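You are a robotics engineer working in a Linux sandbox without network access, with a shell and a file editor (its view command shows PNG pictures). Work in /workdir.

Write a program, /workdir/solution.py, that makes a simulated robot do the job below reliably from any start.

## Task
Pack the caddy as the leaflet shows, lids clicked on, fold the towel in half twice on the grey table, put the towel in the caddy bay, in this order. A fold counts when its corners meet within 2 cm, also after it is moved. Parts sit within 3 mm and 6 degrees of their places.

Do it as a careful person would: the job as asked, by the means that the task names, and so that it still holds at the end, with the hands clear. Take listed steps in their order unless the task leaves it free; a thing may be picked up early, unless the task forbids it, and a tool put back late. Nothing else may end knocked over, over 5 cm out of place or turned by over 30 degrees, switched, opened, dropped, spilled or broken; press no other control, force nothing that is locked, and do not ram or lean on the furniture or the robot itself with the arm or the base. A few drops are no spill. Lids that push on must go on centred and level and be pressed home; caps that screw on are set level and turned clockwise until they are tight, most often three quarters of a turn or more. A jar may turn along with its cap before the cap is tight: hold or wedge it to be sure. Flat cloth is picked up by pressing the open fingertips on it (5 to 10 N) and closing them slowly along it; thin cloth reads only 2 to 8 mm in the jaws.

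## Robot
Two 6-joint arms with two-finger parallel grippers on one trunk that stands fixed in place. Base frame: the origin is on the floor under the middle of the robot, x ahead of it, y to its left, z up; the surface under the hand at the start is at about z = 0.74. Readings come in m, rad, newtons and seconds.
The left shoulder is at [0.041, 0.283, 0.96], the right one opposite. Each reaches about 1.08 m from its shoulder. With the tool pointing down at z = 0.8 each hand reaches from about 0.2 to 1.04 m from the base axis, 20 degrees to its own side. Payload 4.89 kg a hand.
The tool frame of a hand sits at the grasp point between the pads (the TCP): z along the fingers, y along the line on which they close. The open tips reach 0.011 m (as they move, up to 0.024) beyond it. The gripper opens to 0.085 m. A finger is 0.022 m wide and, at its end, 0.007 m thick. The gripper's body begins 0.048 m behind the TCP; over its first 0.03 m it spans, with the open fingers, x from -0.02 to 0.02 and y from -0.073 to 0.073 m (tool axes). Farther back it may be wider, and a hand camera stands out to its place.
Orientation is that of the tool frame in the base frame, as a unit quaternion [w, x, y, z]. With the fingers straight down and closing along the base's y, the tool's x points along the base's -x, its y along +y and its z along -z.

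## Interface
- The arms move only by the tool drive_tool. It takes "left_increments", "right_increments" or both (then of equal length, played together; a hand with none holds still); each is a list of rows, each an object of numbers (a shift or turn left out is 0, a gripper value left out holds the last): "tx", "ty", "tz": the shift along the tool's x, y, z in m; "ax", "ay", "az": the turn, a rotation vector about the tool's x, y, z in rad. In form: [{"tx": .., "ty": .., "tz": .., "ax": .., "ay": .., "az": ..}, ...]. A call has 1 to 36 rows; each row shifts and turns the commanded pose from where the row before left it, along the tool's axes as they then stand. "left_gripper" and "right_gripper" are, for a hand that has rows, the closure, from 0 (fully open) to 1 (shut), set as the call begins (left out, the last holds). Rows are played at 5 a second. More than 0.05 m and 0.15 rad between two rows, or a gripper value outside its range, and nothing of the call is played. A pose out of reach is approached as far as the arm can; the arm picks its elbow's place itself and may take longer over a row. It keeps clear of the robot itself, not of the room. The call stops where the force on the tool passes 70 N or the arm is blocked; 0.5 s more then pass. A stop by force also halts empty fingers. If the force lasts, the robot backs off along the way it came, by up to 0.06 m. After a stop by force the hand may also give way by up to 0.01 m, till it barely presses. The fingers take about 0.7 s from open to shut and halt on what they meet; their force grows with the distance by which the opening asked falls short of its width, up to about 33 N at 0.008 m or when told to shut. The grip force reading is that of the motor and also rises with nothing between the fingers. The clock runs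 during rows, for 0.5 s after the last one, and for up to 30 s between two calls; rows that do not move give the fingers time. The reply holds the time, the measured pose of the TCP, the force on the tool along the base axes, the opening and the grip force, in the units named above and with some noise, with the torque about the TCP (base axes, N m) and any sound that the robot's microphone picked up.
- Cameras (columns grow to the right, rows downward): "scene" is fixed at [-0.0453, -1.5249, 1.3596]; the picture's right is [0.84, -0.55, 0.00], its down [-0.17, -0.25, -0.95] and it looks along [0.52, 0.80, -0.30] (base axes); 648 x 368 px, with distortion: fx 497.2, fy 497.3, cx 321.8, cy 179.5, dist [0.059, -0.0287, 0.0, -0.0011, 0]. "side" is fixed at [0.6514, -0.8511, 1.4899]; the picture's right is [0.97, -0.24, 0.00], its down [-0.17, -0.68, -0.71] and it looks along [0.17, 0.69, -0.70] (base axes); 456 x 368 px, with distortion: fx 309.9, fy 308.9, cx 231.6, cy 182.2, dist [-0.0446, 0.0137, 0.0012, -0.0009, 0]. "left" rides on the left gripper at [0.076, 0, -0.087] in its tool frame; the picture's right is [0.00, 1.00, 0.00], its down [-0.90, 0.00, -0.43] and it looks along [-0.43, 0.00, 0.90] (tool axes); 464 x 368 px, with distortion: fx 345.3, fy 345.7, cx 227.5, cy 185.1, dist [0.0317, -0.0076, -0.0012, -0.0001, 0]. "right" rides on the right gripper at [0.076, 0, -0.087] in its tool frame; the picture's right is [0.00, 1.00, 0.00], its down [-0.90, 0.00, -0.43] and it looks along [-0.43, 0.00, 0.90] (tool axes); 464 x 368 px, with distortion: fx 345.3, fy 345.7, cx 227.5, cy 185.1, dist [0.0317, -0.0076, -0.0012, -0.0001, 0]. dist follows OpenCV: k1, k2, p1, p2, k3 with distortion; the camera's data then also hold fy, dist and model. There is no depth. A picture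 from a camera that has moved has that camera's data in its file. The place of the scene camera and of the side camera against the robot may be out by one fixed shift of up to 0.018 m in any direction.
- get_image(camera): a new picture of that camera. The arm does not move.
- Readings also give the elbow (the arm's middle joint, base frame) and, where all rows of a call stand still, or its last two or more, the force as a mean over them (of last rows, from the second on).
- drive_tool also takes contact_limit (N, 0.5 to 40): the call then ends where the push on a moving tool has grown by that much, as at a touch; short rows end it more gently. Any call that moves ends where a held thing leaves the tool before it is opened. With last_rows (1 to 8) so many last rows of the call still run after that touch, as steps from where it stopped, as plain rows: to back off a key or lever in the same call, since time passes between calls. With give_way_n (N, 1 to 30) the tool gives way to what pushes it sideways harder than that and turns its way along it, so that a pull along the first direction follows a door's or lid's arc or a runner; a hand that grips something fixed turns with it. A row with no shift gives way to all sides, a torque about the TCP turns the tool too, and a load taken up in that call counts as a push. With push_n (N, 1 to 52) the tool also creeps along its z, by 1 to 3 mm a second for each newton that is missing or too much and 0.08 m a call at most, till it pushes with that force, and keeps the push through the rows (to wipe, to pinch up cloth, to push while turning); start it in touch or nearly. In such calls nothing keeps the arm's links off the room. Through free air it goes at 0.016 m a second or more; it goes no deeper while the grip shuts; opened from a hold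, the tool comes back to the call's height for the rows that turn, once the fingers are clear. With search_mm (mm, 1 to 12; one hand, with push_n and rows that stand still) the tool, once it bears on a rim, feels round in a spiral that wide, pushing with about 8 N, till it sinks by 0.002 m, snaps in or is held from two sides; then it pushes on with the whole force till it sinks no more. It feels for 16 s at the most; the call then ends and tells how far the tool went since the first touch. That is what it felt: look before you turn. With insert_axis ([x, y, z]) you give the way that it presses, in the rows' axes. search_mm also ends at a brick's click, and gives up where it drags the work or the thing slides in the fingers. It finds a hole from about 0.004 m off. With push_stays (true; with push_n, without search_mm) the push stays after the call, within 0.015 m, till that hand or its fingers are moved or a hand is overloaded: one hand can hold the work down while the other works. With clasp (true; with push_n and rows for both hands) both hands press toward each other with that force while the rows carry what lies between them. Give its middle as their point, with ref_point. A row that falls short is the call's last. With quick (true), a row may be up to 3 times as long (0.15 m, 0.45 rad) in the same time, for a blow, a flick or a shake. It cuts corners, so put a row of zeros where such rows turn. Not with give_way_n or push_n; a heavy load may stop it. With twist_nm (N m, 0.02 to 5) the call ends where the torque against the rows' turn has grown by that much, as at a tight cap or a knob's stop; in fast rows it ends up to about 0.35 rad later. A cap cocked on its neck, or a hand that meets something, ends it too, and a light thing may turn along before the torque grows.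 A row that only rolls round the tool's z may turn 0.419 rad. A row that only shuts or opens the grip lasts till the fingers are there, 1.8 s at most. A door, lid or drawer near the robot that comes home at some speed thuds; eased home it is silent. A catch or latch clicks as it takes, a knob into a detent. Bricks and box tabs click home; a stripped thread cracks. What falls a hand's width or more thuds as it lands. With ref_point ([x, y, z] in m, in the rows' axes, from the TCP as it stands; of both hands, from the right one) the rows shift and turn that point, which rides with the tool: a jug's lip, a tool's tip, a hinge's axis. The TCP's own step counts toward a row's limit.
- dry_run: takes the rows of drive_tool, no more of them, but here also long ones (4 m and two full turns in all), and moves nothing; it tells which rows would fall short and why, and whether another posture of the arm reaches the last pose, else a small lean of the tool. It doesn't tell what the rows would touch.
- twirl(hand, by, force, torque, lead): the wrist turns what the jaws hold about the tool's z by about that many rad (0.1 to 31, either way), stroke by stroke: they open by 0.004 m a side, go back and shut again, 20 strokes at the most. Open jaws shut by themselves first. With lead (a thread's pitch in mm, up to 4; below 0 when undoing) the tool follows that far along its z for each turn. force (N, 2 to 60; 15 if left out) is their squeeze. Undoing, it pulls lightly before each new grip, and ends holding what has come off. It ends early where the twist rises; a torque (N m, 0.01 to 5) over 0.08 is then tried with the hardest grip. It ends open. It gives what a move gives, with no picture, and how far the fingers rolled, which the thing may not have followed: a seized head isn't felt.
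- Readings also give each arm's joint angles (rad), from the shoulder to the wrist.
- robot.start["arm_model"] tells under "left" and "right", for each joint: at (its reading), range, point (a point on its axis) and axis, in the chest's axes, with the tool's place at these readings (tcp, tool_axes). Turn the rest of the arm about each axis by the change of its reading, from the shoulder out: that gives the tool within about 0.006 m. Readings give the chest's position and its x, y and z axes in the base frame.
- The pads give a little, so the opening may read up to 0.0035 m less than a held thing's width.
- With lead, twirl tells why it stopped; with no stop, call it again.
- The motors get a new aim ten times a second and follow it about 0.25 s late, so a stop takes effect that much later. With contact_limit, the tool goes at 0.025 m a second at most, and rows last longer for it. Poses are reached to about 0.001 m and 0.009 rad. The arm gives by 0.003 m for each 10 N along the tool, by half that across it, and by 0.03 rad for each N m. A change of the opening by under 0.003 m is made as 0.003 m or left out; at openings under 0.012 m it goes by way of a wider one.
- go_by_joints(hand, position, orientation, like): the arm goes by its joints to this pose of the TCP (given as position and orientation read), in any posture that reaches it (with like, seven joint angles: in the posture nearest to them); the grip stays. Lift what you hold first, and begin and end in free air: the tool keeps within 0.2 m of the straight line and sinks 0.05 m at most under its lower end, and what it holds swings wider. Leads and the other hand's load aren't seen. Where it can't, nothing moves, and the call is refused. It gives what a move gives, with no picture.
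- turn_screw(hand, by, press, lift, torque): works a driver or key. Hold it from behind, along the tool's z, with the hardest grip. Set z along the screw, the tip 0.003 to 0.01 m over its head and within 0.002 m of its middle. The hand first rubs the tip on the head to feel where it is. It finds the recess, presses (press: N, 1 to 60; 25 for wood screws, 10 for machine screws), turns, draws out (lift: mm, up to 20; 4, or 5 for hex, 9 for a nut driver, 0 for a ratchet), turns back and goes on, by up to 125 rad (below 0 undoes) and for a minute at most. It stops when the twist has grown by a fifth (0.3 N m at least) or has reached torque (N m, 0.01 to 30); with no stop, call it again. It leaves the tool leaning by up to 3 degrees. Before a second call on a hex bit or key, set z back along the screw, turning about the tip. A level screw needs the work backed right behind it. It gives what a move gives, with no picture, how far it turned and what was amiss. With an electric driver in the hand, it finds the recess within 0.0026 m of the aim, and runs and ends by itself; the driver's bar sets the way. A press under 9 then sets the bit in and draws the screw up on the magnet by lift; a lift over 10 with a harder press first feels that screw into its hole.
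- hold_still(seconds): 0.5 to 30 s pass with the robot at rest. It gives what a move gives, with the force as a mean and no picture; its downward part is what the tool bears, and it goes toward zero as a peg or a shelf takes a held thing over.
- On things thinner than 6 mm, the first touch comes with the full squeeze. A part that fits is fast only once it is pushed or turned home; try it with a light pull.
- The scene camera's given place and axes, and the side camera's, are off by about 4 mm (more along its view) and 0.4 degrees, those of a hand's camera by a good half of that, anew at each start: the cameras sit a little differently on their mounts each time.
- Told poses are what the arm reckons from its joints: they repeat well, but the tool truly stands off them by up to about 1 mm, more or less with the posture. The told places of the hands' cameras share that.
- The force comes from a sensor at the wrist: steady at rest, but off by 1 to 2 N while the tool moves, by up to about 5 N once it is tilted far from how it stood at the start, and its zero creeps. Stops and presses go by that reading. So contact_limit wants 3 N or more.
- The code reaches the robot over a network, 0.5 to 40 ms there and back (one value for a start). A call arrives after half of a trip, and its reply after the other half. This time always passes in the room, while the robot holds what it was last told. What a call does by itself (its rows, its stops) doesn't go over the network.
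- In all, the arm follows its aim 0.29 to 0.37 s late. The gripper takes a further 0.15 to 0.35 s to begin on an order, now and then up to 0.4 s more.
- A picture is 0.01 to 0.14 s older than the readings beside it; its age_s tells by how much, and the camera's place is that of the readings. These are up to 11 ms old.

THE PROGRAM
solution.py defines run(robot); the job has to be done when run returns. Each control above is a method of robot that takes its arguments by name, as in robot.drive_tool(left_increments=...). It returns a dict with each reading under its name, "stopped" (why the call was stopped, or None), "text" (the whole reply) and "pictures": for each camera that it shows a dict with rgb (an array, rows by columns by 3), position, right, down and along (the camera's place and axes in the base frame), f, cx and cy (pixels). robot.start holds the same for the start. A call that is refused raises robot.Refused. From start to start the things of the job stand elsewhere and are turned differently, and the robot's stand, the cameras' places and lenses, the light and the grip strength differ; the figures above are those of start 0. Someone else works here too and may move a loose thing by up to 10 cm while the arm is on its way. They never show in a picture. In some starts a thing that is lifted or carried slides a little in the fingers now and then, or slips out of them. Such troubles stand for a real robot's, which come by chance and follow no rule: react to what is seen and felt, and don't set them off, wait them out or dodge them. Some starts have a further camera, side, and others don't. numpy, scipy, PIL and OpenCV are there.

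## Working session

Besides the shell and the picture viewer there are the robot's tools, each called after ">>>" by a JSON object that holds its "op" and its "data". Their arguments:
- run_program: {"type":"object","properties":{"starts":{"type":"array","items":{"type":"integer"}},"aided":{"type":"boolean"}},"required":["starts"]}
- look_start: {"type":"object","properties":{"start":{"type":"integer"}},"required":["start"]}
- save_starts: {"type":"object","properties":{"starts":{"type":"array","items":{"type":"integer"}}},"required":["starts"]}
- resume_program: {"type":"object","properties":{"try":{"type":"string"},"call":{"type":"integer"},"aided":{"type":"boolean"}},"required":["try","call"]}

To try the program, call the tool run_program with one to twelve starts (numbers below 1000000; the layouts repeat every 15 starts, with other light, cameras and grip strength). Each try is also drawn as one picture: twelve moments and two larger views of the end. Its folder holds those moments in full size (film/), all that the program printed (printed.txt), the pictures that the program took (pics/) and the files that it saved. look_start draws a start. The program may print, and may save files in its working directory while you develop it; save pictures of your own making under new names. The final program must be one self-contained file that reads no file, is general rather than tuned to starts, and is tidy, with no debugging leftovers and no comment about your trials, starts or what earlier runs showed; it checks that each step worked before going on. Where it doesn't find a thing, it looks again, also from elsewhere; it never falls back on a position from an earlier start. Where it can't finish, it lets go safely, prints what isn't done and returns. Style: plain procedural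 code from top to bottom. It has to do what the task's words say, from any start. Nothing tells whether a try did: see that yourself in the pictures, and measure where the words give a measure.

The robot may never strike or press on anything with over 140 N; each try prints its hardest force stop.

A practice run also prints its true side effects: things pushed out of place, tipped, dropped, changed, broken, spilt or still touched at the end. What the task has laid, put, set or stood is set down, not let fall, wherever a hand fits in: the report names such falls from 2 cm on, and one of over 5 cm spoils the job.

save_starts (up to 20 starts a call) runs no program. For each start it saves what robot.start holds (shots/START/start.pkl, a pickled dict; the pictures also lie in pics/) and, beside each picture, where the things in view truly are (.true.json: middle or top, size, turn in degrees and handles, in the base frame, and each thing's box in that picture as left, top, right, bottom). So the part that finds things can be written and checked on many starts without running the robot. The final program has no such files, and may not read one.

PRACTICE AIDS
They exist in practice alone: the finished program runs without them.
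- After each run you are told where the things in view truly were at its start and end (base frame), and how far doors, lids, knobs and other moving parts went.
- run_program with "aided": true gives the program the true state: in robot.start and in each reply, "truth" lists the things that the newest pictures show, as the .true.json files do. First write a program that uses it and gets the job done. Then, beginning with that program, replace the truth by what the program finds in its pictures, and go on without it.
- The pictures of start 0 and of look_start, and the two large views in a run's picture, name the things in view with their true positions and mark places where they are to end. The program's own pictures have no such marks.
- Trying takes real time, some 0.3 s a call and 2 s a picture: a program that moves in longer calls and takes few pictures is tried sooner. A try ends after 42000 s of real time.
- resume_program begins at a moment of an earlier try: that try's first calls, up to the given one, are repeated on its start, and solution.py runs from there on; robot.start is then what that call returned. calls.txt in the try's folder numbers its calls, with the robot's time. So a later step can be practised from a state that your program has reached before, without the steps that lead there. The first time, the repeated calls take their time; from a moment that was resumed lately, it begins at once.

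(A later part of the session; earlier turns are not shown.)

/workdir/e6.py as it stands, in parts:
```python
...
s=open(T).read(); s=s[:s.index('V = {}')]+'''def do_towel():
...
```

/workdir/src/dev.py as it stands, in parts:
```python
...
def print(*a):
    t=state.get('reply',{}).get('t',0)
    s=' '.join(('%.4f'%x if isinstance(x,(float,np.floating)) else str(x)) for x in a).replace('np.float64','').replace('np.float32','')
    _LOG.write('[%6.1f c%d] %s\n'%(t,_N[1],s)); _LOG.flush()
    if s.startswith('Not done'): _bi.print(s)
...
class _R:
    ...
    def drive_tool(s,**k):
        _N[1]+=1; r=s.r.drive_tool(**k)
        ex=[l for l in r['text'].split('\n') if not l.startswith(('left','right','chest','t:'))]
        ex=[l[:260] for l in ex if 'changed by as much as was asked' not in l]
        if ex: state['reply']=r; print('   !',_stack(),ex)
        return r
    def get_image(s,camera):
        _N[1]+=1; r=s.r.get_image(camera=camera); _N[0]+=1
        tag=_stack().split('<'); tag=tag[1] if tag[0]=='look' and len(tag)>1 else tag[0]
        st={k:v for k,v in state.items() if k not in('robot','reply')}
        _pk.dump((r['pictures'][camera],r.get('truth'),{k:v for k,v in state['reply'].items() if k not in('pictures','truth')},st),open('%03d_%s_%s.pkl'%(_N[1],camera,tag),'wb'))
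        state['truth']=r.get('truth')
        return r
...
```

```bash
cd /workdir; sed -n 1,520p src/c_vision.py
```

```text
# ---------------------------------------------------------------- seeing

def make_view(picture, hand, pose, opening):
    """A picture without distortion or colour cast, with its camera and what the fingers hide."""
    lens = np.array([[picture["f"], 0, picture["cx"]], [0, picture.get("fy", picture["f"]), picture["cy"]],
                     [0, 0, 1.0]])
    size = picture["rgb"].shape[1::-1]
    maps = cv2.initUndistortRectifyMap(lens, np.array(picture.get("dist", np.zeros(5)), float), None, lens,
                                       size, cv2.CV_32FC1)
    rgb = cv2.remap(picture["rgb"].astype(np.float32), *maps, cv2.INTER_CUBIC, borderMode=cv2.BORDER_REPLICATE)
    view = {"hand": hand, "lens": lens, "size": size, "position": np.array(picture["position"], float),
            "axes": np.array([picture["right"], picture["down"], picture["along"]], float)}
    view["clear"] = np.zeros(size[::-1], np.uint8)
    view["clear"][3:-3, 3:-3] = 1
    for side in (-1, 1):
        finger = [(x * half, side * (opening / 2 + y), tip_reach(opening) + z) for x in (-1, 1)
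                  for half, y, z in ((0.013, -0.002, 0.001), (0.013, 0.009, 0.001), (0.014, 0.021, -0.025),
                                     (0.018, 0.062 - opening / 3, -0.06), (0.013, -0.003, -0.06))]
        corners = project(view, pose[:3] + np.array(finger) @ tool_axes(pose).T)
        cv2.fillConvexPoly(view["clear"], cv2.convexHull(corners.astype(np.int32)), 0)
    if hand not in state["white"]:
        pixels = cv2.blur(rgb, (5, 5))[view["clear"] > 0]
        top = pixels.max(1)
        grey = np.median(pixels[(pixels.min(1) > 0.78 * top) & (top > 50) & (top < 235)], axis=0)
        state["white"][hand] = (grey / grey.mean()).astype(np.float32)
    view["rgb"] = np.maximum(rgb, 0) / state["white"][hand]
    view["grey"] = view["rgb"].mean(2)
    view["hsv"] = cv2.cvtColor(cv2.GaussianBlur(view["rgb"], (0, 0), 0.8), cv2.COLOR_RGB2HSV)
    return view


def look(hand):
    picture = state["robot"].get_image(camera=hand)["pictures"][hand]
    return make_view(picture, hand, pose_of(hand), float(reading(hand, "opening")))


def camera(view):
    """Position and axes of the view's camera, put right by what is known of its mount."""
    mount = state["mount"][view["hand"]]
    return view["position"] + mount[:3] @ view["axes"], Rotation.from_rotvec(mount[3:]).as_matrix() @ view["axes"]


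def project(view, points):
    position, axes = camera(view)
    seen = (np.asarray(points, float) - position) @ (view["lens"] @ axes).T
    return seen[..., :2] / np.maximum(seen[..., 2:], 0.01)


def on_level(view, pixels, z):
    """Where the lines of sight through pixels meet the level plane at height z."""
    position, axes = camera(view)
    pixels = np.asarray(pixels, float)
    sight = np.concatenate([pixels, np.ones_like(pixels[..., :1])], -1) @ np.linalg.inv(view["lens"] @ axes).T
    return (position + sight * (z - position[2]) / np.minimum(sight[..., 2:], -1e-6))[..., :2]


def sample(image, pixels):
    pixels = np.asarray(pixels, np.float32)
    flat = pixels.reshape(-1, pixels.shape[-2], 2)
    values = cv2.remap(image.astype(np.float32), flat[..., 0], flat[..., 1], cv2.INTER_LINEAR)
    return values.reshape(pixels.shape[:-1] + image.shape[2:])


def plan_grid(middle, half_x, half_y, cell):
    """Table points as a picture: x grows with the row and y with the column."""
    xs, ys = (np.arange(-half, half, cell) for half in (half_x, half_y))
    return np.stack(np.meshgrid(xs + middle[0], ys + middle[1], indexing="ij"), -1)


def plan_view(view, image, grid, z):
    return sample(image, project(view, np.dstack([grid, np.full(grid.shape[:2], z)])))


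def painted(view, colour, faint=False):
    """The mask of a colour; a faint one also counts where a sheen washes it out."""
    hue, tolerance, least, most = PAINT[colour]
    h, s, v = cv2.split(view["hsv"])
    return ((np.abs(wrapped(h - hue, 360)) < tolerance + 4 * faint) & (s > least * (1 - 0.4 * faint)) & (s <= most)
            & (v > 14) & (view["clear"] > 0)).astype(np.uint8)


def tint(view, colour):
    """How much of a colour each pixel has, in a measure that mixes evenly across a blurred edge."""
    pure = cv2.cvtColor(np.array([[[PAINT[colour][0], 1, 1]]], np.float32), cv2.COLOR_HSV2RGB)[0, 0]
    return view["rgb"] @ unit(pure - pure.mean())


def blobs(mask, least):
    """The pixels (column, row) of each patch of a mask, the largest first."""
    count, labels, stats, _ = cv2.connectedComponentsWithStats(mask.astype(np.uint8))
    order = sorted(range(1, count), key=lambda k: -stats[k, cv2.CC_STAT_AREA])
    return [np.argwhere(labels == k)[:, ::-1] for k in order if stats[k, cv2.CC_STAT_AREA] >= least]


def disc_mean(image, radius):
    reach = int(np.ceil(radius))
    disc = (np.hypot(*np.mgrid[-reach:reach + 1, -reach:reach + 1]) <= radius).astype(np.float32)
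    return cv2.filter2D(image.astype(np.float32), -1, disc / disc.sum(), borderType=cv2.BORDER_CONSTANT)


# A shape is a list of convex parts; each part is given by the closed loops that span it.

def loop(corners, spacing):
    corners = np.array(corners, float)
    return np.concatenate([np.linspace(a, b, max(1, int(length(b - a) / spacing)), endpoint=False)
                           for a, b in zip(corners, np.roll(corners, -1, 0))])


def box_part(x0, x1, y0, y1, heights, spacing):
    return [loop([(x0, y0, z), (x1, y0, z), (x1, y1, z), (x0, y1, z)], spacing) for z in heights]


def round_shape(profile):
    angles = np.arange(60) * np.pi / 30
    rings = [np.c_[radius * heading(angles).T, np.full(60, z)] for radius, z in profile]
    return [[a, b] for a, b in zip(rings, rings[1:])]


def caddy_shape():
    return [box_part(-0.096, 0.1, -0.1375, 0.1375, (TABLE, BAY_TOP), 0.005),
            box_part(0.094, 0.165, -0.1375, 0.1375, (TABLE, ROW_TOP), 0.005),
            box_part(-0.064, 0.0134, -0.1925, -0.135, (TABLE, TABLE + 0.0125), 0.005)]


def bottle_shape(foot):
    profile = [(0.028, z) for z in np.arange(0.003, 0.065, 0.01)]
    profile += [(0.027, 0.072), (0.025, 0.087), (0.027, 0.102), (0.028, 0.112), (NECK / 2, 0.124),
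                (NECK / 2, 0.132), (NECK / 2, BOTTLE_HEIGHT)]
    return round_shape([(radius, foot + z) for radius, z in profile])


def lid_shape(foot):
    return round_shape([(LID_WIDTH / 2, foot), (LID_WIDTH / 2, foot + LID_HEIGHT - 0.001)])


def display_shape(foot):
    return [box_part(DISPLAY_X - 0.0083, DISPLAY_X + 0.0083, -0.0174, 0.0174, [foot + WATCH_HEIGHT], 0.001)]


def divider_shape(foot):
    """The bright upper edge of a divider: its top and the two bevels."""
    edge = [(-0.0315, 0.056), (-0.0157, DIVIDER_HEIGHT), (0.0157, DIVIDER_HEIGHT), (0.0315, 0.056)]
    return [[loop([(x0, -0.0015, foot + z0), (x1, -0.0015, foot + z1), (x1, 0.0015, foot + z1),
                   (x0, 0.0015, foot + z0)], 0.0007)] for (x0, z0), (x1, z1) in zip(edge, edge[1:])]


def outline(view, shape, place):
    """The points of a shape on its outline in a view, and the outward direction there."""
    fine = 3
    filled = np.zeros((view["size"][1] * fine, view["size"][0] * fine), np.uint8)
    points, ahead = [], []
    for part in shape:
        corners = (project(view, placed(place, np.concatenate(part))) + 0.5) * fine - 0.5
        cv2.fillConvexPoly(filled, cv2.convexHull(np.round(corners * 16).astype(np.int32)), 1, shift=4)
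        for ring in part:
            points.append((ring + np.roll(ring, -1, 0)) / 2)
            ahead.append(np.roll(ring, -1, 0))
    points, ahead = np.concatenate(points), np.concatenate(ahead)
    pixels = project(view, placed(place, points))
    normals = unit(project(view, placed(place, ahead)) - pixels)[:, ::-1] * [1, -1]
    outer, inner = (sample(filled, (pixels + way * 0.7 * normals + 0.5) * fine - 0.5) > 0.5 for way in (1, -1))
    normals[outer] *= -1
    keep = (outer != inner) & (sample(view["clear"], pixels) > 0.99)
    return points[keep], pixels[keep], normals[keep]


def find_edges(view, colour, pixels, normals, search):
    """How far out along each normal the thing ends, in pixels; not a number where that isn't seen.

    The thing is known by its colour or by being "light" or "dark" against what is around it.
    """
    steps = np.arange(-search - 2, search + 2.01, 0.5)
    lines = pixels[:, None] + steps[:, None] * normals[:, None]
    image = tint(view, colour) if colour in PAINT else view["grey"] * (1 if colour == "light" else -1)
    profile = sample(cv2.GaussianBlur(image, (0, 0), 0.7), lines)
    fall = (profile[:, :-2] - profile[:, 2:]) * (sample(view["clear"], lines)[:, 1:-1] > 0.99)
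    if colour in PAINT:
        inside, outside = (sample(painted(view, colour, way < 0 and colour in COLOURS),
                                  lines[:, 1:-1] + way * 2.5 * normals[:, None]) for way in (-1, 1))
        allowed = (inside > 0.5) & (outside < 0.5)
    else:
        allowed = np.ones(fall.shape, bool)
    allowed[:, :2] = allowed[:, -2:] = False
    rows = np.arange(len(pixels))
    best = np.clip(np.argmax(fall * allowed, 1), 1, fall.shape[1] - 2)
    before, peak, after = (fall[rows, best + k] for k in (-1, 0, 1))
    offsets = steps[best + 1] + 0.25 * (after - before) / np.maximum(2 * peak - before - after, 1e-6)
    good = allowed[rows, best] & (peak >= np.maximum(before, after)) & (peak > (1.5 if colour in PAINT else 3.0))
    return np.where(good, offsets - 0.3 * (colour in PAINT), np.nan)


def fit(views, shape, colour, place, searches=(12, 5, 2.5), free="xyh"):
    """Fit a shape's outline to the edges in views.

    What may change: x, y, the heading (h), the height (z) and the mount of the views' camera (m).
    Gives the place, the change of height and the share of the outline that lies on an edge.
    """
    hand = views[0]["hand"]
    values = np.array([*place, 0.0, *state["mount"][hand]])
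    chosen = np.array([name in free for name in "xyhzmmmmmm"])
    expected = np.array([0.05, 0.05, 0.3, 0.02, 0.003, 0.003, 0.003, 0.006, 0.006, 0.006])
    centre = np.array([*place, 0.0, *np.zeros(6)])
    share = 0.0

    def misses(trial, marks):
        values[chosen] = trial
        state["mount"][hand] = values[4:].copy()
        return np.concatenate([((project(view, placed(values, points + [0, 0, values[3]])) - edges) * normals).sum(1)
                               for view, points, edges, normals in marks] + [((values - centre) / expected)[chosen]])

    for search in searches:
        marks, total = [], 0
        lifted = [[ring + [0, 0, values[3]] for ring in part] for part in shape]
        for view in views:
            points, pixels, normals = outline(view, lifted, values)
            if len(points) < 10:
                continue
            offsets = find_edges(view, colour, pixels, normals, search)
            seen = ~np.isnan(offsets)
            total += len(points)
            marks.append((view, points[seen] - [0, 0, values[3]], (pixels + offsets[:, None] * normals)[seen],
                          normals[seen]))
        if sum(len(mark[1]) for mark in marks) < 12:
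            return values[:3], values[3], 0.0
        best = least_squares(misses, values[chosen], args=(marks,), loss="cauchy", f_scale=search / 4,
                             x_scale=expected[chosen], max_nfev=25).x
        share = np.sum(np.abs(misses(best, marks)[:-chosen.sum()]) < 1.5) / total
    return values[:3], values[3], share


# ---------------------------------------------------------------- finding the things

def table_grid(cell):
    return plan_grid((0.87, -0.12), 0.3, 0.78, cell)


def compartment(colour, aside=(0.0, 0.0)):
    """The place of a bottle in the caddy's row."""
    y = (1.5 - state["order"].index(colour)) * PITCH
    return np.array([*placed(state["caddy"], np.add((ROW_X, y), aside)), state["caddy"][2]])


def ground(point):
    """The height of the table, or of the caddy's floor, at a point."""
    point = relative(state["caddy"], point)
    inside = np.all(np.abs(point - (0.034, 0.0)) < (0.129, 0.136)) or np.all(np.abs(point - POCKET) < (0.036, 0.027))
    return CADDY_FLOOR if inside else TABLE


def under_leaflet(points, margin=0.0):
    """Which table points lie under or behind the leaflet, whose pictures look like the parts."""
    behind, aside = np.moveaxis(relative(state["leaflet"], points), -1, 0)
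    return (behind > -margin) & (np.abs(aside) < 0.27)


def caddy_only(view):
    """The view without the bottles and lids that may stand before the caddy's outline."""
    covered = cv2.dilate(sum(painted(view, colour) for colour in COLOURS), np.ones((13, 13), np.uint8))
    return {**view, "clear": view["clear"] * (covered == 0)}


def past(view, solids):
    """The view without what solids, each given by its corners, hide in it."""
    clear = view["clear"].copy()
    for corners in solids:
        cv2.fillConvexPoly(clear, cv2.convexHull(np.clip(project(view, corners), -9999, 9999).astype(np.int32)), 0)
    return {**view, "clear": clear}


def past_bottles(view):
    """The view without what the bottles, where they are known, hide in it."""
    solids = []
    for thing in BOTTLES:
        place = compartment(thing[1]) if thing in state["stowed"] else state["loose"].get(thing)
        if place is not None:
            top = LID_SEAT + LID_HEIGHT if ("lid", thing[1]) in state["stowed"] else CADDY_FLOOR + BOTTLE_HEIGHT
            solids.append(placed(place, np.concatenate(round_shape([(0.032, TABLE), (0.032, top)])[0])))
    return past(view, solids)


def find_step(view, place, half_x, half_y):
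    """How strongly the table plane turns lighter along a line across a place's heading, and where that line is."""
    grid = placed(place, plan_grid((0.0, 0.0), half_x, half_y, 0.0005))
    grey, clear = (plan_view(view, image, grid, TABLE) for image in (view["grey"], view["clear"]))
    steps = np.median(np.log((grey[6:] + 8) / (grey[:-6] + 8)) * (clear[6:] * clear[:-6] > 0.99), 1)
    return steps.max(), *grid[3 + np.argmax(steps), grid.shape[1] // 2], place[2]


def find_table_edge(view):
    """The x of the table's near edge, where the dark floor ends in a view from over the table."""
    return find_step(view, (*(state["caddy"][:2] - (0.2, 0.0)), 0.0), 0.1, 0.2)[1]


def find_leaflet(view):
    """The middle of the leaflet's white lower edge behind the rack, heading away from the robot."""
    middle = state["rack"][:2] + (0.105, -0.075)
    step, *place = max(find_step(view, (*middle, angle), 0.04, 0.13) for angle in np.arange(-8, 9) * DEGREE)
    return np.array(place) if step > 0.12 else None


def find_caddy(view):
    """The caddy's place: blue just inside its outline and not just outside."""
    view, grid, guesses = caddy_only(view), table_grid(0.005), []
    blue, clear = (plan_view(view, image, grid, TABLE + 0.03) for image in (painted(view, "blue"), view["clear"]))
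    for angle in np.arange(-30, 31, 4) * DEGREE:
        points = relative((0.0, 0.0, angle), plan_grid((0.0, 0.0), 0.25, 0.25, 0.005))
        outside = (np.abs(points - (0.0345, 0.0)) - (0.1305, 0.1375)).max(-1)
        scores = cv2.filter2D(2 * blue - clear, -1, -np.sign(outside) * (np.abs(outside) < 0.03),
                              borderType=cv2.BORDER_CONSTANT)
        guesses.append((scores.max(), *grid[np.unravel_index(np.argmax(scores), scores.shape)], angle))
    place, _, share = fit([view], caddy_shape(), "blue", max(guesses)[1:], (16, 10, 5, 2.5))
    return place if share > 0.55 and len(outline(view, caddy_shape(), place)[0]) > 80 else None


def round_part(kind, foot):
    return bottle_shape(foot) if kind == "bottle" else lid_shape(foot)


def find_round(views, kind, colour):
    """The place of the upright bottle of a colour, or of its lid outside the caddy's bottle row."""
    cell = 0.003
    grid = table_grid(cell)
    views = [past_bottles(view) if kind == "lid" else view for view in views]
    inside, seen, around = np.zeros((3, *grid.shape[:2]))
    for view in views:
        mask = painted(view, colour)
        for z in ((0.015, 0.045, 0.075, 0.11, 0.135) if kind == "bottle" else (0.01,)):
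            paint, clear = (plan_view(view, image, grid, TABLE + z) for image in (mask, view["clear"]))
            inside += disc_mean(paint, 0.022 / cell)
            seen += disc_mean(clear, 0.022 / cell)
            if kind == "lid":
                around += (25 * disc_mean(paint, 0.04 / cell) - 16 * disc_mean(paint, 0.032 / cell)) / 9
    score = (inside - 2 * around) / (seen + (1.0 if kind == "bottle" else 0.2))
    if kind == "lid":
        score[np.all(np.abs(relative(state["caddy"], grid) - (ROW_X, 0.0)) < (0.05, 0.15), axis=-1)] = 0
    score[under_leaflet(grid)] = 0
    for _ in range(3):
        point = grid[np.unravel_index(np.argmax(score), score.shape)]
        if score.max() < 0.4:
            break
        score[length(grid - point) < 0.03] = 0
        shape = round_part(kind, ground(point))
        for view in sorted(views, key=lambda view: -len(outline(view, shape, (*point, 0.0))[0])):
            place, _, share = fit([view], shape, colour, (*point, 0.0), (8, 4, 2.5), "xy")
            if share > 0.5 and length(place[:2] - point) < 0.015:
                return place
    return None


def find_watch(view, foot=TABLE):
    """The stopwatch's place, heading toward its buttons: a light display off the middle of a black case."""
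    view, grid = past_bottles(view), table_grid(0.0015)
    grey, clear = (plan_view(view, image, grid, foot + WATCH_HEIGHT) for image in (view["grey"], view["clear"]))
    red = plan_view(view, tint(view, "red") * painted(view, "red"), grid, foot + WATCH_HEIGHT / 2)
    dark = cv2.morphologyEx(grey, cv2.MORPH_OPEN, cv2.getStructuringElement(cv2.MORPH_ELLIPSE, (15, 15)))
    found = []
    for patch in blobs((grey > 1.7 * dark + 12) & (clear > 0.99) & ~under_leaflet(grid), 130):
        middle, sides, angle = cv2.minAreaRect(grid[patch[:, 1], patch[:, 0]].astype(np.float32))
        if (not (0.028 < max(sides) < 0.042 and 0.011 < min(sides) < 0.024)
                or clear[length(grid - middle) < 0.035].mean() < 0.9):
            continue
        angle = angle * DEGREE + (np.pi / 2 if sides[0] > sides[1] else 0.0)
        signs = []
        for way in (angle, angle + np.pi):
            ahead, aside = np.moveaxis(relative((*middle, way), grid), -1, 0)
            buttons = np.hypot(ahead - 0.024, np.abs(aside) - 0.0105) < 0.005
            beyond_case = (np.abs(ahead - 0.034) < 0.004) & (np.abs(aside) < 0.01)
            signs.append(red[buttons].max(initial=0) + grey[beyond_case].sum() / 70)
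        angle += np.pi * np.argmax(signs)
        place, _, share = fit([view], display_shape(foot), "light",
                              (*(middle - DISPLAY_X * heading(angle)), wrapped(angle)), (4, 2.5))
        if share > 0.7:
            found.append((max(signs) - min(signs), place))
    return max(found, key=lambda item: item[0])[1] if found else None


def find_rack(view):
    """The place of the wooden rack behind the caddy, heading along its grooves."""
    grid = table_grid(0.002)
    wood = plan_view(view, painted(view, "brown"), grid, TABLE + 0.015) > 0.5
    wood = cv2.morphologyEx(wood.astype(np.uint8), cv2.MORPH_CLOSE, np.ones((9, 9), np.uint8))
    for patch in blobs(cv2.morphologyEx(wood, cv2.MORPH_OPEN, np.ones((9, 9), np.uint8)), 400):
        middle, sides, angle = cv2.minAreaRect(grid[patch[:, 1], patch[:, 0]].astype(np.float32))
        if 0.06 < max(sides) < 0.13 and 0.025 < min(sides) < 0.07:
            return np.array([*middle, wrapped(angle * DEGREE + (np.pi / 2 if sides[0] > sides[1] else 0.0), np.pi)])
    return None


def find_dividers(view, rack):
    """The places of the dividers in a view along the rack: thin light edges of a known course."""
    xs = np.linspace(-0.03, 0.03, 21)
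    course = np.c_[xs, 0 * xs, CADDY_FLOOR + DIVIDER_HEIGHT - np.maximum(np.abs(xs) - 0.0157, 0) * 1.27]
    grid = plan_grid((0.0, 0.0), 0.036, 0.06, 0.001)
    grey = cv2.GaussianBlur(view["grey"], (0, 0), 1.0)
    angles = rack[2] + np.arange(-12, 13, 3) * DEGREE
    scores = []
    for angle in angles:
        points = np.pad(placed(rack, grid), ((0, 0), (0, 0), (0, 1)))[:, :, None] + placed((0, 0, angle), course)
        across = np.array([*(0.0035 * heading(angle + np.pi / 2)), 0.0])
        edge, *flanks = (sample(grey, project(view, points + side * across)) for side in (0, -1, 1))
        scores.append(np.tanh(5 * (edge / (np.maximum(*flanks) + 1) - 1)).mean(-1))
    scores, found = np.array(scores), []
    for _ in range(3):
        k, row, column = np.unravel_index(np.argmax(scores), scores.shape)
        if scores[k, row, column] < 0.25:
            break
        scores[:, np.abs(grid[..., 1] - grid[row, column, 1]) < 0.025] = 0
        place, _, share = fit([view], divider_shape(CADDY_FLOOR), "light",
                              (*placed(rack, grid[row, column]), angles[k]), (3, 2, 1.5))
        if share > 0.5:
            found.append(place)
    return sorted(found, key=lambda place: place[1])


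def towel_plan(view, cell, z=TABLE + 0.005):
    """A plan of the table, and in it the mask of the towel and of what the view shows."""
    grid = plan_grid((0.8, 0.0), 0.35, 0.7, cell)
    mask = painted(view, "pink") & ((view["hsv"][..., 1] < 0.62) | (painted(view, "red") == 0))
    cloth, clear = (plan_view(view, image, grid, z) for image in (mask, view["clear"]))
    return (grid, cv2.morphologyEx((cloth > 0.5).astype(np.uint8), cv2.MORPH_OPEN, np.ones((3, 3), np.uint8)),
            clear > 0.99)


def find_towel(view, cell):
    """Points all over the towel."""
    grid, cloth, _ = towel_plan(view, cell)
    patches = blobs(cloth, 0.008 / cell ** 2)
    return grid[patches[0][:, 1], patches[0][:, 0]] if patches else None


def towel_outline(view, z=TABLE + 0.005):
    """The towel's outline, anticlockwise in steps of a millimetre, and which of its points are truly seen."""
    grid, cloth, clear = towel_plan(view, 0.001, z)
    contours = cv2.findContours(cloth, cv2.RETR_EXTERNAL, cv2.CHAIN_APPROX_NONE)[0]
    contour = max(contours, key=cv2.contourArea, default=None)
    if contour is None or cv2.contourArea(contour) < 600:
        raise Trouble("can't see the towel")
    columns, rows = contour[:, 0].T
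    points = uniform_filter1d(grid[rows, columns], 3, axis=0, mode="wrap")
    seen = cv2.erode(clear.astype(np.uint8), np.ones((7, 7), np.uint8))[rows, columns] > 0
    gone = np.concatenate([[0.0], np.cumsum(length(np.diff(points, axis=0)))])
    index = np.searchsorted(gone, np.arange(0.0, gone[-1], 0.001))
    return points[index], seen[index]


def towel_corners(points, seen, span=40):
    """The outward corners of an outline: the tip, the two edges' ways from it, its angle and its crookedness."""
    before, after = np.roll(points, span // 2, 0) - points, np.roll(points, -(span // 2), 0) - points
    angles = (bearing(before.T) - bearing(after.T)) % (2 * np.pi)
    corners = []
    for k in np.flatnonzero((angles < 135 * DEGREE) & (angles <= minimum_filter1d(angles, span, mode="wrap"))):
        sides = [np.take(np.arange(len(points)), k + way * np.arange(6, span), mode="wrap") for way in (1, -1)]
        sides = [points[side[seen[side]]] for side in sides]
        if not seen[k] or min(map(len, sides)) < 12:
            continue
        lines = [np.linalg.svd(side - side.mean(0), full_matrices=False) for side in sides]
        ways = np.array([axes[0] * np.sign(axes[0] @ (side.mean(0) - points[k]))
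                         for side, (_, _, axes) in zip(sides, lines)])
        normals = np.array([axes[1] for _, _, axes in lines])
        tip = np.linalg.lstsq(normals, [normal @ side.mean(0) for normal, side in zip(normals, sides)], rcond=None)[0]
        corners.append({"tip": tip if length(tip - points[k]) < 0.006 else points[k], "ways": ways,
                        "angle": np.arccos(np.clip(ways[0] @ ways[1], -1, 1)), "index": k,
                        "crooked": max(spread[1] for _, spread, _ in lines) / np.sqrt(span)
                        + length(tip - points[k]) / 5})
    return corners


def square_corner(points, seen, way, reach=0.066):
    """Where two edges of an outline meet, toward a diagonal way; the tip itself may curl and isn't used."""
    offsets = np.abs(points - points[np.argmax(points @ way)])
    edges = [seen & (offsets[:, k] < 0.45 * reach) & (np.abs(offsets[:, 1 - k] / reach - 0.7) < 0.3) for k in (0, 1)]
    if not all(edge.any() for edge in edges):
        raise Trouble("a corner of the towel isn't square")
    return np.array([np.median(points[edge, k]) for k, edge in enumerate(edges)])


def missing_tip(points, seen, way):
    """How much is missing of an outline's corner, toward a diagonal way, because its tip is turned in."""
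    corner = square_corner(points, seen, way)
    note("ear", way, ((corner - points[length(points - corner) < 0.06]) @ unit(np.array(way))).min())
    return ((corner - points[length(points - corner) < 0.06]) @ unit(np.array(way))).min()


def ledge(view, z, corner, along, inward):
    """How far lower layers of the folded towel stand out under the top one, along an edge from its outline's corner."""
    light, cloth = np.log(cv2.GaussianBlur(view["grey"], (0, 0), 0.7) + 8), painted(view, "pink")
    depths, runs = np.arange(0.0, 0.04, 0.0005), np.arange(0.0, 0.038, 0.001)[:, None, None]
    widest = 0.0
    for slant in np.arange(-0.2, 0.21, 0.025):
        points = corner + (0.022 + runs) * along + (depths[:, None] + slant * runs) * inward
        profile, inside = (plan_view(view, image, points, z) for image in (light, cloth))
        lines = (np.abs(np.median(2 * profile[:, 3:-3] - profile[:, :-6] - profile[:, 6:], axis=0))
                 * inside[:, :-6].min(0))
        widest = max(widest, (depths[3:-3][lines > 0.04] - 0.0045).max(initial=0.0))
    return widest


def read_leaflet(view):
    """The colours of the four round bottle tops in the leaflet's plan, from the robot's left."""
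    blue = painted(view, "blue") | (view["grey"] < 0.45 * np.percentile(view["grey"], 90))
    spots = []
    for colour in COLOURS:
        hue, tolerance = PAINT[colour][:2]
        h, s, _ = cv2.split(view["hsv"])
        for patch in blobs((np.abs(wrapped(h - hue, 360)) < tolerance + 2) & (s > 0.45) & (view["clear"] > 0), 50):
            middle, radius = cv2.minEnclosingCircle(patch.astype(np.float32))
            ring = np.array(middle) + (1.2 * radius + 1) * heading(np.arange(24) * np.pi / 12).T
            if len(patch) > 0.55 * np.pi * radius ** 2 and sample(blue, ring).mean() > 0.5:
                spots.append((colour, np.array(middle), radius))
    for _, middle, radius in spots:
        row = [(on_level(view, pixel, TABLE)[1], colour) for colour, pixel, _ in spots
               if length(pixel - middle) < 9.5 * radius and abs(pixel[1] - middle[1]) < 1.5 * radius]
        if sorted(colour for _, colour in row) == sorted(COLOURS):
            return [colour for _, colour in sorted(row, reverse=True)]
    return None
```

```bash
cd /workdir; cat > diag.py <<'E'
import numpy as np, cv2
def show(tag,r):
    print(tag,'t',r['t'],'stopped',r.get('stopped'))
    for h in ('left','right'):
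        print('  ',h,np.round(r[h+'_position'],4).tolist(),np.round(r[h+'_orientation'],3).tolist(),'F',r[h+'_force'],'open',r[h+'_opening'])
def truth(robot,tag,cams):
    seen={}
    for c in cams:
        r=robot.get_image(camera=c)
        cv2.imwrite('%s_%s.png'%(tag,c),r['pictures'][c]['rgb'][:,:,::-1])
        for x in r['truth']:
            k=(x['name'],tuple(np.round(x.get('middle',x.get('top',[0,0,0])),3)))
            seen[k]=x
    for k,x in seen.items():
        if 'towel' in k[0]: continue
        print('     ',{a:b for a,b in x.items() if a not in('box','handles','size')})
def run(robot):
    r=robot.start; show('start',r); print(r['text'][-400:])
    truth(robot,'a',['scene','right'])
    if r['t']<250:
        for k in range(2):
            r=robot.hold_still(seconds=0.6); truth(robot,'b%d'%k,['scene'])
        return
    from scipy.spatial.transform import Rotation
    w,x,y,z=r['right_orientation']; up=Rotation.from_quat([x,y,z,w]).as_matrix()[2]
    for k in range(5):
        r=robot.drive_tool(right_increments=[dict(tx=float(.012*up[0]),ty=float(.012*up[1]),tz=float(.012*up[2]))]+[{'tx':0.}]*2)
        show('up%d'%k,r)
        if k in(2,4): truth(robot,'u%d'%k,['right','scene'])
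E
cp diag.py solution.py
```

```text
(no output)
```

>>> {"op": "resume_program", "data": {"try": "026_start134", "call": 108, "aided": true}}

```text
start 134: the program ran to its end; ended at 177 s after 6 calls; force stops 0; side effects: tc bottle orange is still touched; picture: runs/027_start134/film.png
truly, at the start (base frame, m): training caddy middle [0.757, -0.336, 0.77], turned -88.0 degrees; caddy divider middle [0.965, -0.274, 0.782], turned -90.0 degrees; caddy divider middle [0.965, -0.31, 0.782], turned -90.0 degrees; caddy divider middle [0.965, -0.346, 0.782], turned -90.0 degrees; black stopwatch middle [0.973, -0.444, 0.75], turned 143.0 degrees; sports bottle middle [1.017, -0.046, 0.81], turned -141.0 degrees; sports bottle middle [0.729, -0.088, 0.81], turned -31.0 degrees; sports bottle middle [0.828, -0.101, 0.81], turned 156.0 degrees; sports bottle middle [0.698, 0.025, 0.81], turned 102.0 degrees; bottle lid middle [0.998, 0.133, 0.757], turned 96.0 degrees; bottle lid middle [0.965, -0.192, 0.757], turned 130.0 degrees; bottle lid middle [0.908, 0.124, 0.757], turned 125.0 degrees; bottle lid middle [0.823, 0.002, 0.757], turned -69.0 degrees; towel middle [0.798, 0.34, 0.756], its own corners [[0.865, 0.443, 0.743], [0.878, 0.291, 0.742], [0.72, 0.183, 0.743], [0.653, 0.434, 0.743]], 41% lying open; grey table top [0.945, -0.075, 0.74], turned -90.0 degrees; caddy bay top [0.723, -0.31, 0.744], turned -88.0 degrees
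truly, at the end (base frame, m): training caddy middle [0.756, -0.337, 0.77], turned -88.0 degrees; caddy divider middle [0.848, -0.239, 0.782], turned -88.0 degrees; caddy divider middle [0.85, -0.307, 0.782], turned -88.0 degrees; caddy divider middle [0.852, -0.375, 0.782], turned -88.0 degrees; black stopwatch middle [0.973, -0.444, 0.75], turned 143.0 degrees; sports bottle middle [1.017, -0.046, 0.81], turned -141.0 degrees; sports bottle middle [0.848, -0.271, 0.814], turned -45.0 degrees; sports bottle middle [0.784, -0.026, 0.767], turned -178.0 degrees; sports bottle middle [0.18, 0.036, 0.117], turned -111.0 degrees; bottle lid middle [0.998, 0.133, 0.757], turned 96.0 degrees; bottle lid middle [0.965, -0.192, 0.757], turned 130.0 degrees; bottle lid middle [0.908, 0.124, 0.757], turned 125.0 degrees; bottle lid middle [0.831, 0.001, 0.757], turned -69.0 degrees; towel middle [0.798, 0.34, 0.756], its own corners [[0.865, 0.443, 0.743], [0.878, 0.291, 0.742], [0.72, 0.183, 0.743], [0.653, 0.434, 0.743]], 41% lying open; grey table top [0.945, -0.075, 0.74], turned -90.0 degrees; caddy bay top [0.721, -0.311, 0.744], turned -88.0 degrees
right joints allow a turn about the tool's z of: [2.967, -2.967]
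chest position: [0.0, 0.0, 0.9601]
chest axes: [[1.0, 0.0, -0.0001], [0.0, 1.0, 0.0], [0.0001, 0.0, 1.0]]
stopped in row 16 (right hand): the held thing left the tool; the commanded pose is now the measured one
      {'name': 'training caddy', 'centre': [0.756, -0.337, 0.77], 'yaw': -88.0, 'tilt': 0, 'foot_top_z': [0.74, 0.8]}
      {'name': 'caddy divider', 'centre': [0.852, -0.375, 0.782], 'yaw': -88.0, 'tilt': 0, 'foot_top_z': [0.744, 0.82]}
      {'name': 'black stopwatch', 'centre': [0.973, -0.444, 0.75], 'yaw': 143.0, 'tilt': 0, 'foot_top_z': [0.74, 0.76]}
      {'name': 'sports bottle', 'centre': [0.651, 0.117, 0.781], 'yaw': 47.0, 'tilt': 80, 'foot_top_z': [0.732, 0.83]}
      {'name': 'bottle lid', 'centre': [0.831, 0.001, 0.757], 'yaw': -69.0, 'tilt': 0, 'foot_top_z': [0.74, 0.774]}
      {'name': 'grey table', 'top': [0.945, -0.075, 0.74], 'yaw': -90.0}
      {'name': 'caddy bay', 'top': [0.721, -0.311, 0.744], 'yaw': -88.0}
      {'name': 'training caddy', 'centre': [0.756, -0.337, 0.77], 'yaw': -88.0, 'tilt': 0, 'foot_top_z': [0.74, 0.8]}
      {'name': 'caddy divider', 'centre': [0.852, -0.375, 0.782], 'yaw': -88.0, 'tilt': 0, 'foot_top_z': [0.744, 0.82]}
      {'name': 'black stopwatch', 'centre': [0.973, -0.444, 0.75], 'yaw': 143.0, 'tilt': 0, 'foot_top_z': [0.74, 0.76]}
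      {'name': 'sports bottle', 'centre': [0.487, 0.082, 0.173], 'yaw': -133.0, 'tilt': 140, 'foot_top_z': [0.096, 0.249]}
      {'name': 'bottle lid', 'centre': [0.831, 0.001, 0.757], 'yaw': -69.0, 'tilt': 0, 'foot_top_z': [0.74, 0.774]}
      {'name': 'grey table', 'top': [0.945, -0.075, 0.74], 'yaw': -90.0}
      {'name': 'caddy bay', 'top': [0.721, -0.311, 0.744], 'yaw': -88.0}
      {'name': 'training caddy', 'centre': [0.756, -0.337, 0.77], 'yaw': -88.0, 'tilt': 0, 'foot_top_z': [0.74, 0.8]}
      {'name': 'caddy divider', 'centre': [0.852, -0.375, 0.782], 'yaw': -88.0, 'tilt': 0, 'foot_top_z': [0.744, 0.82]}
      {'name': 'black stopwatch', 'centre': [0.973, -0.444, 0.75], 'yaw': 143.0, 'tilt': 0, 'foot_top_z': [0.74, 0.76]}
      {'name': 'sports bottle', 'centre': [0.18, 0.036, 0.117], 'yaw': -111.0, 'tilt': 152, 'foot_top_z': [0.037, 0.197]}
      {'name': 'bottle lid', 'centre': [0.831, 0.001, 0.757], 'yaw': -69.0, 'tilt': 0, 'foot_top_z': [0.74, 0.774]}
      {'name': 'grey table', 'top': [0.945, -0.075, 0.74], 'yaw': -90.0}
      {'name': 'caddy bay', 'top': [0.721, -0.311, 0.744], 'yaw': -88.0}
```

>>> {"op": "resume_program", "data": {"try": "026_start135", "call": 190, "aided": true}}

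```text
start 135: the program ran to its end; ended at 354 s after 11 calls; force stops 0; side effects: tc divider1 is still touched; tc divider3 does not stay where it was left; tc divider2 does not stay where it was left; picture: runs/028_start135/film.png
truly, at the start (base frame, m): training caddy middle [0.761, -0.401, 0.77], turned -96.0 degrees; caddy divider middle [0.965, -0.324, 0.782], turned -90.0 degrees; caddy divider middle [0.965, -0.36, 0.782], turned -90.0 degrees; caddy divider middle [0.965, -0.396, 0.782], turned -90.0 degrees; black stopwatch middle [0.979, -0.491, 0.75], turned 51.0 degrees; sports bottle middle [0.974, -0.049, 0.81], turned -85.0 degrees; sports bottle middle [0.888, 0.075, 0.81], turned -27.0 degrees; sports bottle middle [0.688, -0.097, 0.81], turned 63.0 degrees; sports bottle middle [0.865, -0.153, 0.81], turned 165.0 degrees; bottle lid middle [0.695, 0.067, 0.757], turned -177.0 degrees; bottle lid middle [0.953, -0.162, 0.757], turned 137.0 degrees; bottle lid middle [0.793, 0.036, 0.757], turned -35.0 degrees; bottle lid middle [0.786, -0.068, 0.757], turned 29.0 degrees; towel middle [0.829, 0.267, 0.755], its own corners [[0.889, 0.351, 0.743], [0.908, 0.199, 0.743], [0.805, 0.199, 0.796], [0.671, 0.371, 0.743]], 42% lying open; grey table top [0.945, -0.125, 0.74], turned -90.0 degrees; caddy bay top [0.73, -0.37, 0.744], turned -96.0 degrees
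truly, at the end (base frame, m): training caddy middle [0.764, -0.398, 0.804], turned -96.0 degrees; caddy divider middle [0.869, -0.318, 0.873], turned -96.0 degrees; caddy divider middle [0.86, -0.383, 0.823], turned -96.0 degrees; caddy divider middle [0.853, -0.451, 0.815], turned -96.0 degrees; black stopwatch middle [0.979, -0.491, 0.75], turned 51.0 degrees; sports bottle middle [0.974, -0.049, 0.81], turned -85.0 degrees; sports bottle middle [0.888, 0.075, 0.81], turned -27.0 degrees; sports bottle middle [0.688, -0.097, 0.81], turned 63.0 degrees; sports bottle middle [0.865, -0.153, 0.81], turned 165.0 degrees; bottle lid middle [0.695, 0.067, 0.757], turned -177.0 degrees; bottle lid middle [0.953, -0.162, 0.757], turned 137.0 degrees; bottle lid middle [0.793, 0.036, 0.757], turned -35.0 degrees; bottle lid middle [0.786, -0.068, 0.757], turned 29.0 degrees; towel middle [0.829, 0.267, 0.755], its own corners [[0.889, 0.351, 0.743], [0.908, 0.199, 0.743], [0.805, 0.199, 0.796], [0.671, 0.371, 0.743]], 42% lying open; caddy bay top [0.734, -0.365, 0.78], turned -96.0 degrees; caddy leaflet middle [1.159, -0.359, 0.873], turned -92.0 degrees
.8673] [0.0, 0.057, 0.998, -0.002] F [-0.3, 0.1, -2.6] open 0.0031
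up1 t 350.4 stopped None
   left [0.62, 0.3, 1.2] [0.042, 0.3, 0.953, -0.013] F [-0.1, 0.5, -1.2] open 0.0852
   right [0.8691, -0.3193, 0.8784] [-0.001, 0.056, 0.998, -0.002] F [0.8, -0.5, -4.9] open 0.0031
up2 t 351.9 stopped None
   left [0.62, 0.3001, 1.2] [0.042, 0.3, 0.953, -0.013] F [0.0, 0.4, -1.1] open 0.0852
   right [0.8689, -0.3189, 0.8923] [0.001, 0.056, 0.998, -0.001] F [1.3, 0.6, -6.1] open 0.0031
      {'name': 'training caddy', 'centre': [0.76, -0.399, 0.785], 'yaw': -97.0, 'tilt': 5, 'foot_top_z': [0.74, 0.831]}
      {'name': 'caddy divider', 'centre': [0.849, -0.451, 0.794], 'yaw': -96.0, 'tilt': 5, 'foot_top_z': [0.756, 0.832]}
      {'name': 'black stopwatch', 'centre': [0.979, -0.491, 0.75], 'yaw': 51.0, 'tilt': 0, 'foot_top_z': [0.74, 0.76]}
      {'name': 'sports bottle', 'centre': [0.865, -0.153, 0.81], 'yaw': 165.0, 'tilt': 0, 'foot_top_z': [0.74, 0.88]}
      {'name': 'bottle lid', 'centre': [0.786, -0.068, 0.757], 'yaw': 29.0, 'tilt': 0, 'foot_top_z': [0.74, 0.774]}
      {'name': 'grey table', 'top': [0.945, -0.125, 0.74], 'yaw': -90.0}
      {'name': 'caddy bay', 'top': [0.73, -0.366, 0.762], 'yaw': -97.0}
up3 t 353.1 stopped None
   left [0.6199, 0.3, 1.2] [0.042, 0.3, 0.953, -0.013] F [-0.7, 0.4, -0.9] open 0.0852
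   right [0.8692, -0.3189, 0.904] [-0.003, 0.056, 0.998, -0.002] F [1.0, -0.1, -6.2] open 0.0036
up4 t 354.3 stopped None
   left [0.62, 0.3, 1.2] [0.042, 0.3, 0.953, -0.013] F [-0.1, 0.7, -1.1] open 0.0852
   right [0.8696, -0.3189, 0.9158] [-0.002, 0.056, 0.998, -0.002] F [0.5, -0.2, -6.5] open 0.0036
      {'name': 'training caddy', 'centre': [0.764, -0.398, 0.804], 'yaw': -96.0, 'tilt': 6, 'foot_top_z': [0.751, 0.857]}
      {'name': 'caddy divider', 'centre': [0.853, -0.451, 0.815], 'yaw': -96.0, 'tilt': 6, 'foot_top_z': [0.776, 0.855]}
      {'name': 'black stopwatch', 'centre': [0.979, -0.491, 0.75], 'yaw': 51.0, 'tilt': 0, 'foot_top_z': [0.74, 0.76]}
      {'name': 'sports bottle', 'centre': [0.865, -0.153, 0.81], 'yaw': 165.0, 'tilt': 0, 'foot_top_z': [0.74, 0.88]}
      {'name': 'bottle lid', 'centre': [0.786, -0.068, 0.757], 'yaw': 29.0, 'tilt': 0, 'foot_top_z': [0.74, 0.774]}
      {'name': 'grey table', 'top': [0.945, -0.125, 0.74], 'yaw': -90.0}
      {'name': 'caddy bay', 'top': [0.734, -0.365, 0.78], 'yaw': -96.0}
      {'name': 'caddy leaflet', 'centre': [1.159, -0.359, 0.873], 'yaw': -92.0, 'tilt': 0, 'foot_top_z': [0.74, 1.005]}
```

```bash
cd /workdir; cp final.py solution.py; ls runs | tail -3
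```

```text
026_start143
027_start134
028_start135
```

```bash
cd /workdir; cat runs/027_start134/printed.txt | cut -c1-200 | head -30; echo; cat runs/028_start135/printed.txt | cut -c1-200 | head -50; ls runs/027_start134 runs/028_start135 runs/027_start134/* | head -60
```

```text
start t 174.2 stopped stopped in row 16 (right hand): the held thing left the tool; the commanded pose is now the measured one
   left [0.6199, 0.3004, 1.1998] [0.04, 0.298, 0.954, -0.014] F [0.5, 0.1, 0.3] open 0.0851
   right [0.7579, -0.1703, 0.9574] [0.001, -0.084, 0.996, -0.002] F [-0.3, 0.3, -0.4] open 0.0328
gripper_force: 0.1
right_joint angles: [0.162, 0.632, 0.0, 1.208, 1.841, 1.574, -0.005]
right_elbow: [0.306, -0.372, 1.3028]
right joints allow a turn about the tool's z of: [2.967, -2.967]
chest position: [0.0, 0.0, 0.9601]
chest axes: [[1.0, 0.0, -0.0001], [0.0, 1.0, 0.0], [0.0001, 0.0, 1.0]]
stopped in row 16 (right hand): the held thing left the tool; the commanded pose is now the measured one
      {'name': 'training caddy', 'centre': [0.756, -0.337, 0.77], 'yaw': -88.0, 'tilt': 0, 'foot_top_z': [0.74, 0.8]}
      {'name': 'caddy divider', 'centre': [0.852, -0.375, 0.782], 'yaw': -88.0, 'tilt': 0, 'foot_top_z': [0.744, 0.82]}
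      {'name': 'black stopwatch', 'centre': [0.973, -0.444, 0.75], 'yaw': 143.0, 'tilt': 0, 'foot_top_z': [0.74, 0.76]}
      {'name': 'sports bottle', 'centre': [0.651, 0.117, 0.781], 'yaw': 47.0, 'tilt': 80, 'foot_top_z': [0.732, 0.83]}
      {'name': 'bottle lid', 'centre': [0.831, 0.001, 0.757], 'yaw': -69.0, 'tilt': 0, 'foot_top_z': [0.74, 0.774]}
      {'name': 'grey table', 'top': [0.945, -0.075, 0.74], 'yaw': -90.0}
      {'name': 'caddy bay', 'top': [0.721, -0.311, 0.744], 'yaw': -88.0}
      {'name': 'training caddy', 'centre': [0.756, -0.337, 0.77], 'yaw': -88.0, 'tilt': 0, 'foot_top_z': [0.74, 0.8]}
      {'name': 'caddy divider', 'centre': [0.852, -0.375, 0.782], 'yaw': -88.0, 'tilt': 0, 'foot_top_z': [0.744, 0.82]}
      {'name': 'black stopwatch', 'centre': [0.973, -0.444, 0.75], 'yaw': 143.0, 'tilt': 0, 'foot_top_z': [0.74, 0.76]}
      {'name': 'sports bottle', 'centre': [0.487, 0.082, 0.173], 'yaw': -133.0, 'tilt': 140, 'foot_top_z': [0.096, 0.249]}
      {'name': 'bottle lid', 'centre': [0.831, 0.001, 0.757], 'yaw': -69.0, 'tilt': 0, 'foot_top_z': [0.74, 0.774]}
      {'name': 'grey table', 'top': [0.945, -0.075, 0.74], 'yaw': -90.0}
      {'name': 'caddy bay', 'top': [0.721, -0.311, 0.744], 'yaw': -88.0}
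      {'name': 'training caddy', 'centre': [0.756, -0.337, 0.77], 'yaw': -88.0, 'tilt': 0, 'foot_top_z': [0.74, 0.8]}
      {'name': 'caddy divider', 'centre': [0.852, -0.375, 0.782], 'yaw': -88.0, 'tilt': 0, 'foot_top_z': [0.744, 0.82]}
      {'name': 'black stopwatch', 'centre': [0.973, -0.444, 0.75], 'yaw': 143.0, 'tilt': 0, 'foot_top_z': [0.74, 0.76]}
      {'name': 'sports bottle', 'centre': [0.18, 0.036, 0.117], 'yaw': -111.0, 'tilt': 152, 'foot_top_z': [0.037, 0.197]}
      {'name': 'bottle lid', 'centre': [0.831, 0.001, 0.757], 'yaw': -69.0, 'tilt': 0, 'foot_top_z': [0.74, 0.774]}
      {'name': 'grey table', 'top': [0.945, -0.075, 0.74], 'yaw': -90.0}

start t 347.8 stopped None
   left [0.6192, 0.3003, 1.2004] [0.043, 0.3, 0.953, -0.014] F [-0.1, 0.8, -0.4] open 0.0852
   right [0.8688, -0.3186, 0.8674] [0.002, 0.057, 0.998, -0.002] F [-5.7, 0.0, 19.4] open 0.0031
n force: [-3.91, 0.37, 17.41]
right_moment: [-0.01, -0.03, 0.0]
right_opening: 0.0031
right_gripper_force: 33.6
right_joint angles: [-0.04, 0.892, 0.0, 0.986, 1.88, 1.574, 0.073]
right_elbow: [0.3908, -0.4259, 1.2269]
right joints allow a turn about the tool's z of: [2.967, -3.142]
chest position: [-0.0006, 0.0002, 0.96]
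chest axes: [[1.0, 0.0, 0.0007], [0.0, 1.0, -0.0002], [-0.0007, 0.0002, 1.0]]
      {'name': 'training caddy', 'centre': [0.759, -0.402, 0.77], 'yaw': -96.0, 'tilt': 0, 'foot_top_z': [0.74, 0.8]}
      {'name': 'caddy divider', 'centre': [0.849, -0.453, 0.782], 'yaw': -96.0, 'tilt': 0, 'foot_top_z': [0.744, 0.82]}
      {'name': 'black stopwatch', 'centre': [0.979, -0.491, 0.75], 'yaw': 51.0, 'tilt': 0, 'foot_top_z': [0.74, 0.76]}
      {'name': 'sports bottle', 'centre': [0.865, -0.153, 0.81], 'yaw': 165.0, 'tilt': 0, 'foot_top_z': [0.74, 0.88]}
      {'name': 'bottle lid', 'centre': [0.786, -0.068, 0.757], 'yaw': 29.0, 'tilt': 0, 'foot_top_z': [0.74, 0.774]}
      {'name': 'grey table', 'top': [0.945, -0.125, 0.74], 'yaw': -90.0}
      {'name': 'caddy bay', 'top': [0.729, -0.371, 0.744], 'yaw': -96.0}
up0 t 349.2 stopped None
   left [0.6199, 0.3001, 1.2] [0.042, 0.3, 0.953, -0.013] F [0.2, 0.4, -0.8] open 0.0852
   right [0.869, -0.3186, 0.8673] [0.0, 0.057, 0.998, -0.002] F [-0.3, 0.1, -2.6] open 0.0031
up1 t 350.4 stopped None
   left [0.62, 0.3, 1.2] [0.042, 0.3, 0.953, -0.013] F [-0.1, 0.5, -1.2] open 0.0852
   right [0.8691, -0.3193, 0.8784] [-0.001, 0.056, 0.998, -0.002] F [0.8, -0.5, -4.9] open 0.0031
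up2 t 351.9 stopped None
   left [0.62, 0.3001, 1.2] [0.042, 0.3, 0.953, -0.013] F [0.0, 0.4, -1.1] open 0.0852
   right [0.8689, -0.3189, 0.8923] [0.001, 0.056, 0.998, -0.001] F [1.3, 0.6, -6.1] open 0.0031
      {'name': 'training caddy', 'centre': [0.76, -0.399, 0.785], 'yaw': -97.0, 'tilt': 5, 'foot_top_z': [0.74, 0.831]}
      {'name': 'caddy divider', 'centre': [0.849, -0.451, 0.794], 'yaw': -96.0, 'tilt': 5, 'foot_top_z': [0.756, 0.832]}
      {'name': 'black stopwatch', 'centre': [0.979, -0.491, 0.75], 'yaw': 51.0, 'tilt': 0, 'foot_top_z': [0.74, 0.76]}
      {'name': 'sports bottle', 'centre': [0.865, -0.153, 0.81], 'yaw': 165.0, 'tilt': 0, 'foot_top_z': [0.74, 0.88]}
      {'name': 'bottle lid', 'centre': [0.786, -0.068, 0.757], 'yaw': 29.0, 'tilt': 0, 'foot_top_z': [0.74, 0.774]}
      {'name': 'grey table', 'top': [0.945, -0.125, 0.74], 'yaw': -90.0}
      {'name': 'caddy bay', 'top': [0.73, -0.366, 0.762], 'yaw': -97.0}
up3 t 353.1 stopped None
   left [0.6199, 0.3, 1.2] [0.042, 0.3, 0.953, -0.013] F [-0.7, 0.4, -0.9] open 0.0852
   right [0.8692, -0.3189, 0.904] [-0.003, 0.056, 0.998, -0.002] F [1.0, -0.1, -6.2] open 0.0036
up4 t 354.3 stopped None
   left [0.62, 0.3, 1.2] [0.042, 0.3, 0.953, -0.013] F [-0.1, 0.7, -1.1] open 0.0852
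   right [0.8696, -0.3189, 0.9158] [-0.002, 0.056, 0.998, -0.002] F [0.5, -0.2, -6.5] open 0.0036
      {'name': 'training caddy', 'centre': [0.764, -0.398, 0.804], 'yaw': -96.0, 'tilt': 6, 'foot_top_z': [0.751, 0.857]}
      {'name': 'caddy divider', 'centre': [0.853, -0.451, 0.815], 'yaw': -96.0, 'tilt': 6, 'foot_top_z': [0.776, 0.855]}
      {'name': 'black stopwatch', 'centre': [0.979, -0.491, 0.75], 'yaw': 51.0, 'tilt': 0, 'foot_top_z': [0.74, 0.76]}
      {'name': 'sports bottle', 'centre': [0.865, -0.153, 0.81], 'yaw': 165.0, 'tilt': 0, 'foot_top_z': [0.74, 0.88]}
      {'name': 'bottle lid', 'centre': [0.786, -0.068, 0.757], 'yaw': 29.0, 'tilt': 0, 'foot_top_z': [0.74, 0.774]}
      {'name': 'grey table', 'top': [0.945, -0.125, 0.74], 'yaw': -90.0}
      {'name': 'caddy bay', 'top': [0.734, -0.365, 0.78], 'yaw': -96.0}
      {'name': 'caddy leaflet', 'centre': [1.159, -0.359, 0.873], 'yaw': -92.0, 'tilt': 0, 'foot_top_z': [0.74, 1.005]}
runs/027_start134/a_right.png
runs/027_start134/a_scene.png
runs/027_start134/b0_scene.png
runs/027_start134/b1_scene.png
runs/027_start134/calls.txt
runs/027_start134/film.png
runs/027_start134/printed.txt
runs/027_start134/solution.py

runs/027_start134:
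a_right.png
a_scene.png
b0_scene.png
b1_scene.png
calls.txt
film
film.png
pics
printed.txt
solution.py

runs/027_start134/film:
00_0s.png
01_14s.png
02_33s.png
03_46s.png
04_66s.png
05_77s.png
06_95s.png
07_110s.png
08_136s.png
09_160s.png
10_175s.png
11_177s.png

runs/027_start134/pics:
133_scene.json
133_scene.png
134_right.json
134_right.png
136_scene.json
136_scene.png
138_scene.json
138_scene.png

runs/028_start135:
a_right.png
a_scene.png
calls.txt
film
film.png
pics
printed.txt
solution.py
u2_right.png
u2_scene.png
u4_right.png
u4_scene.png
```

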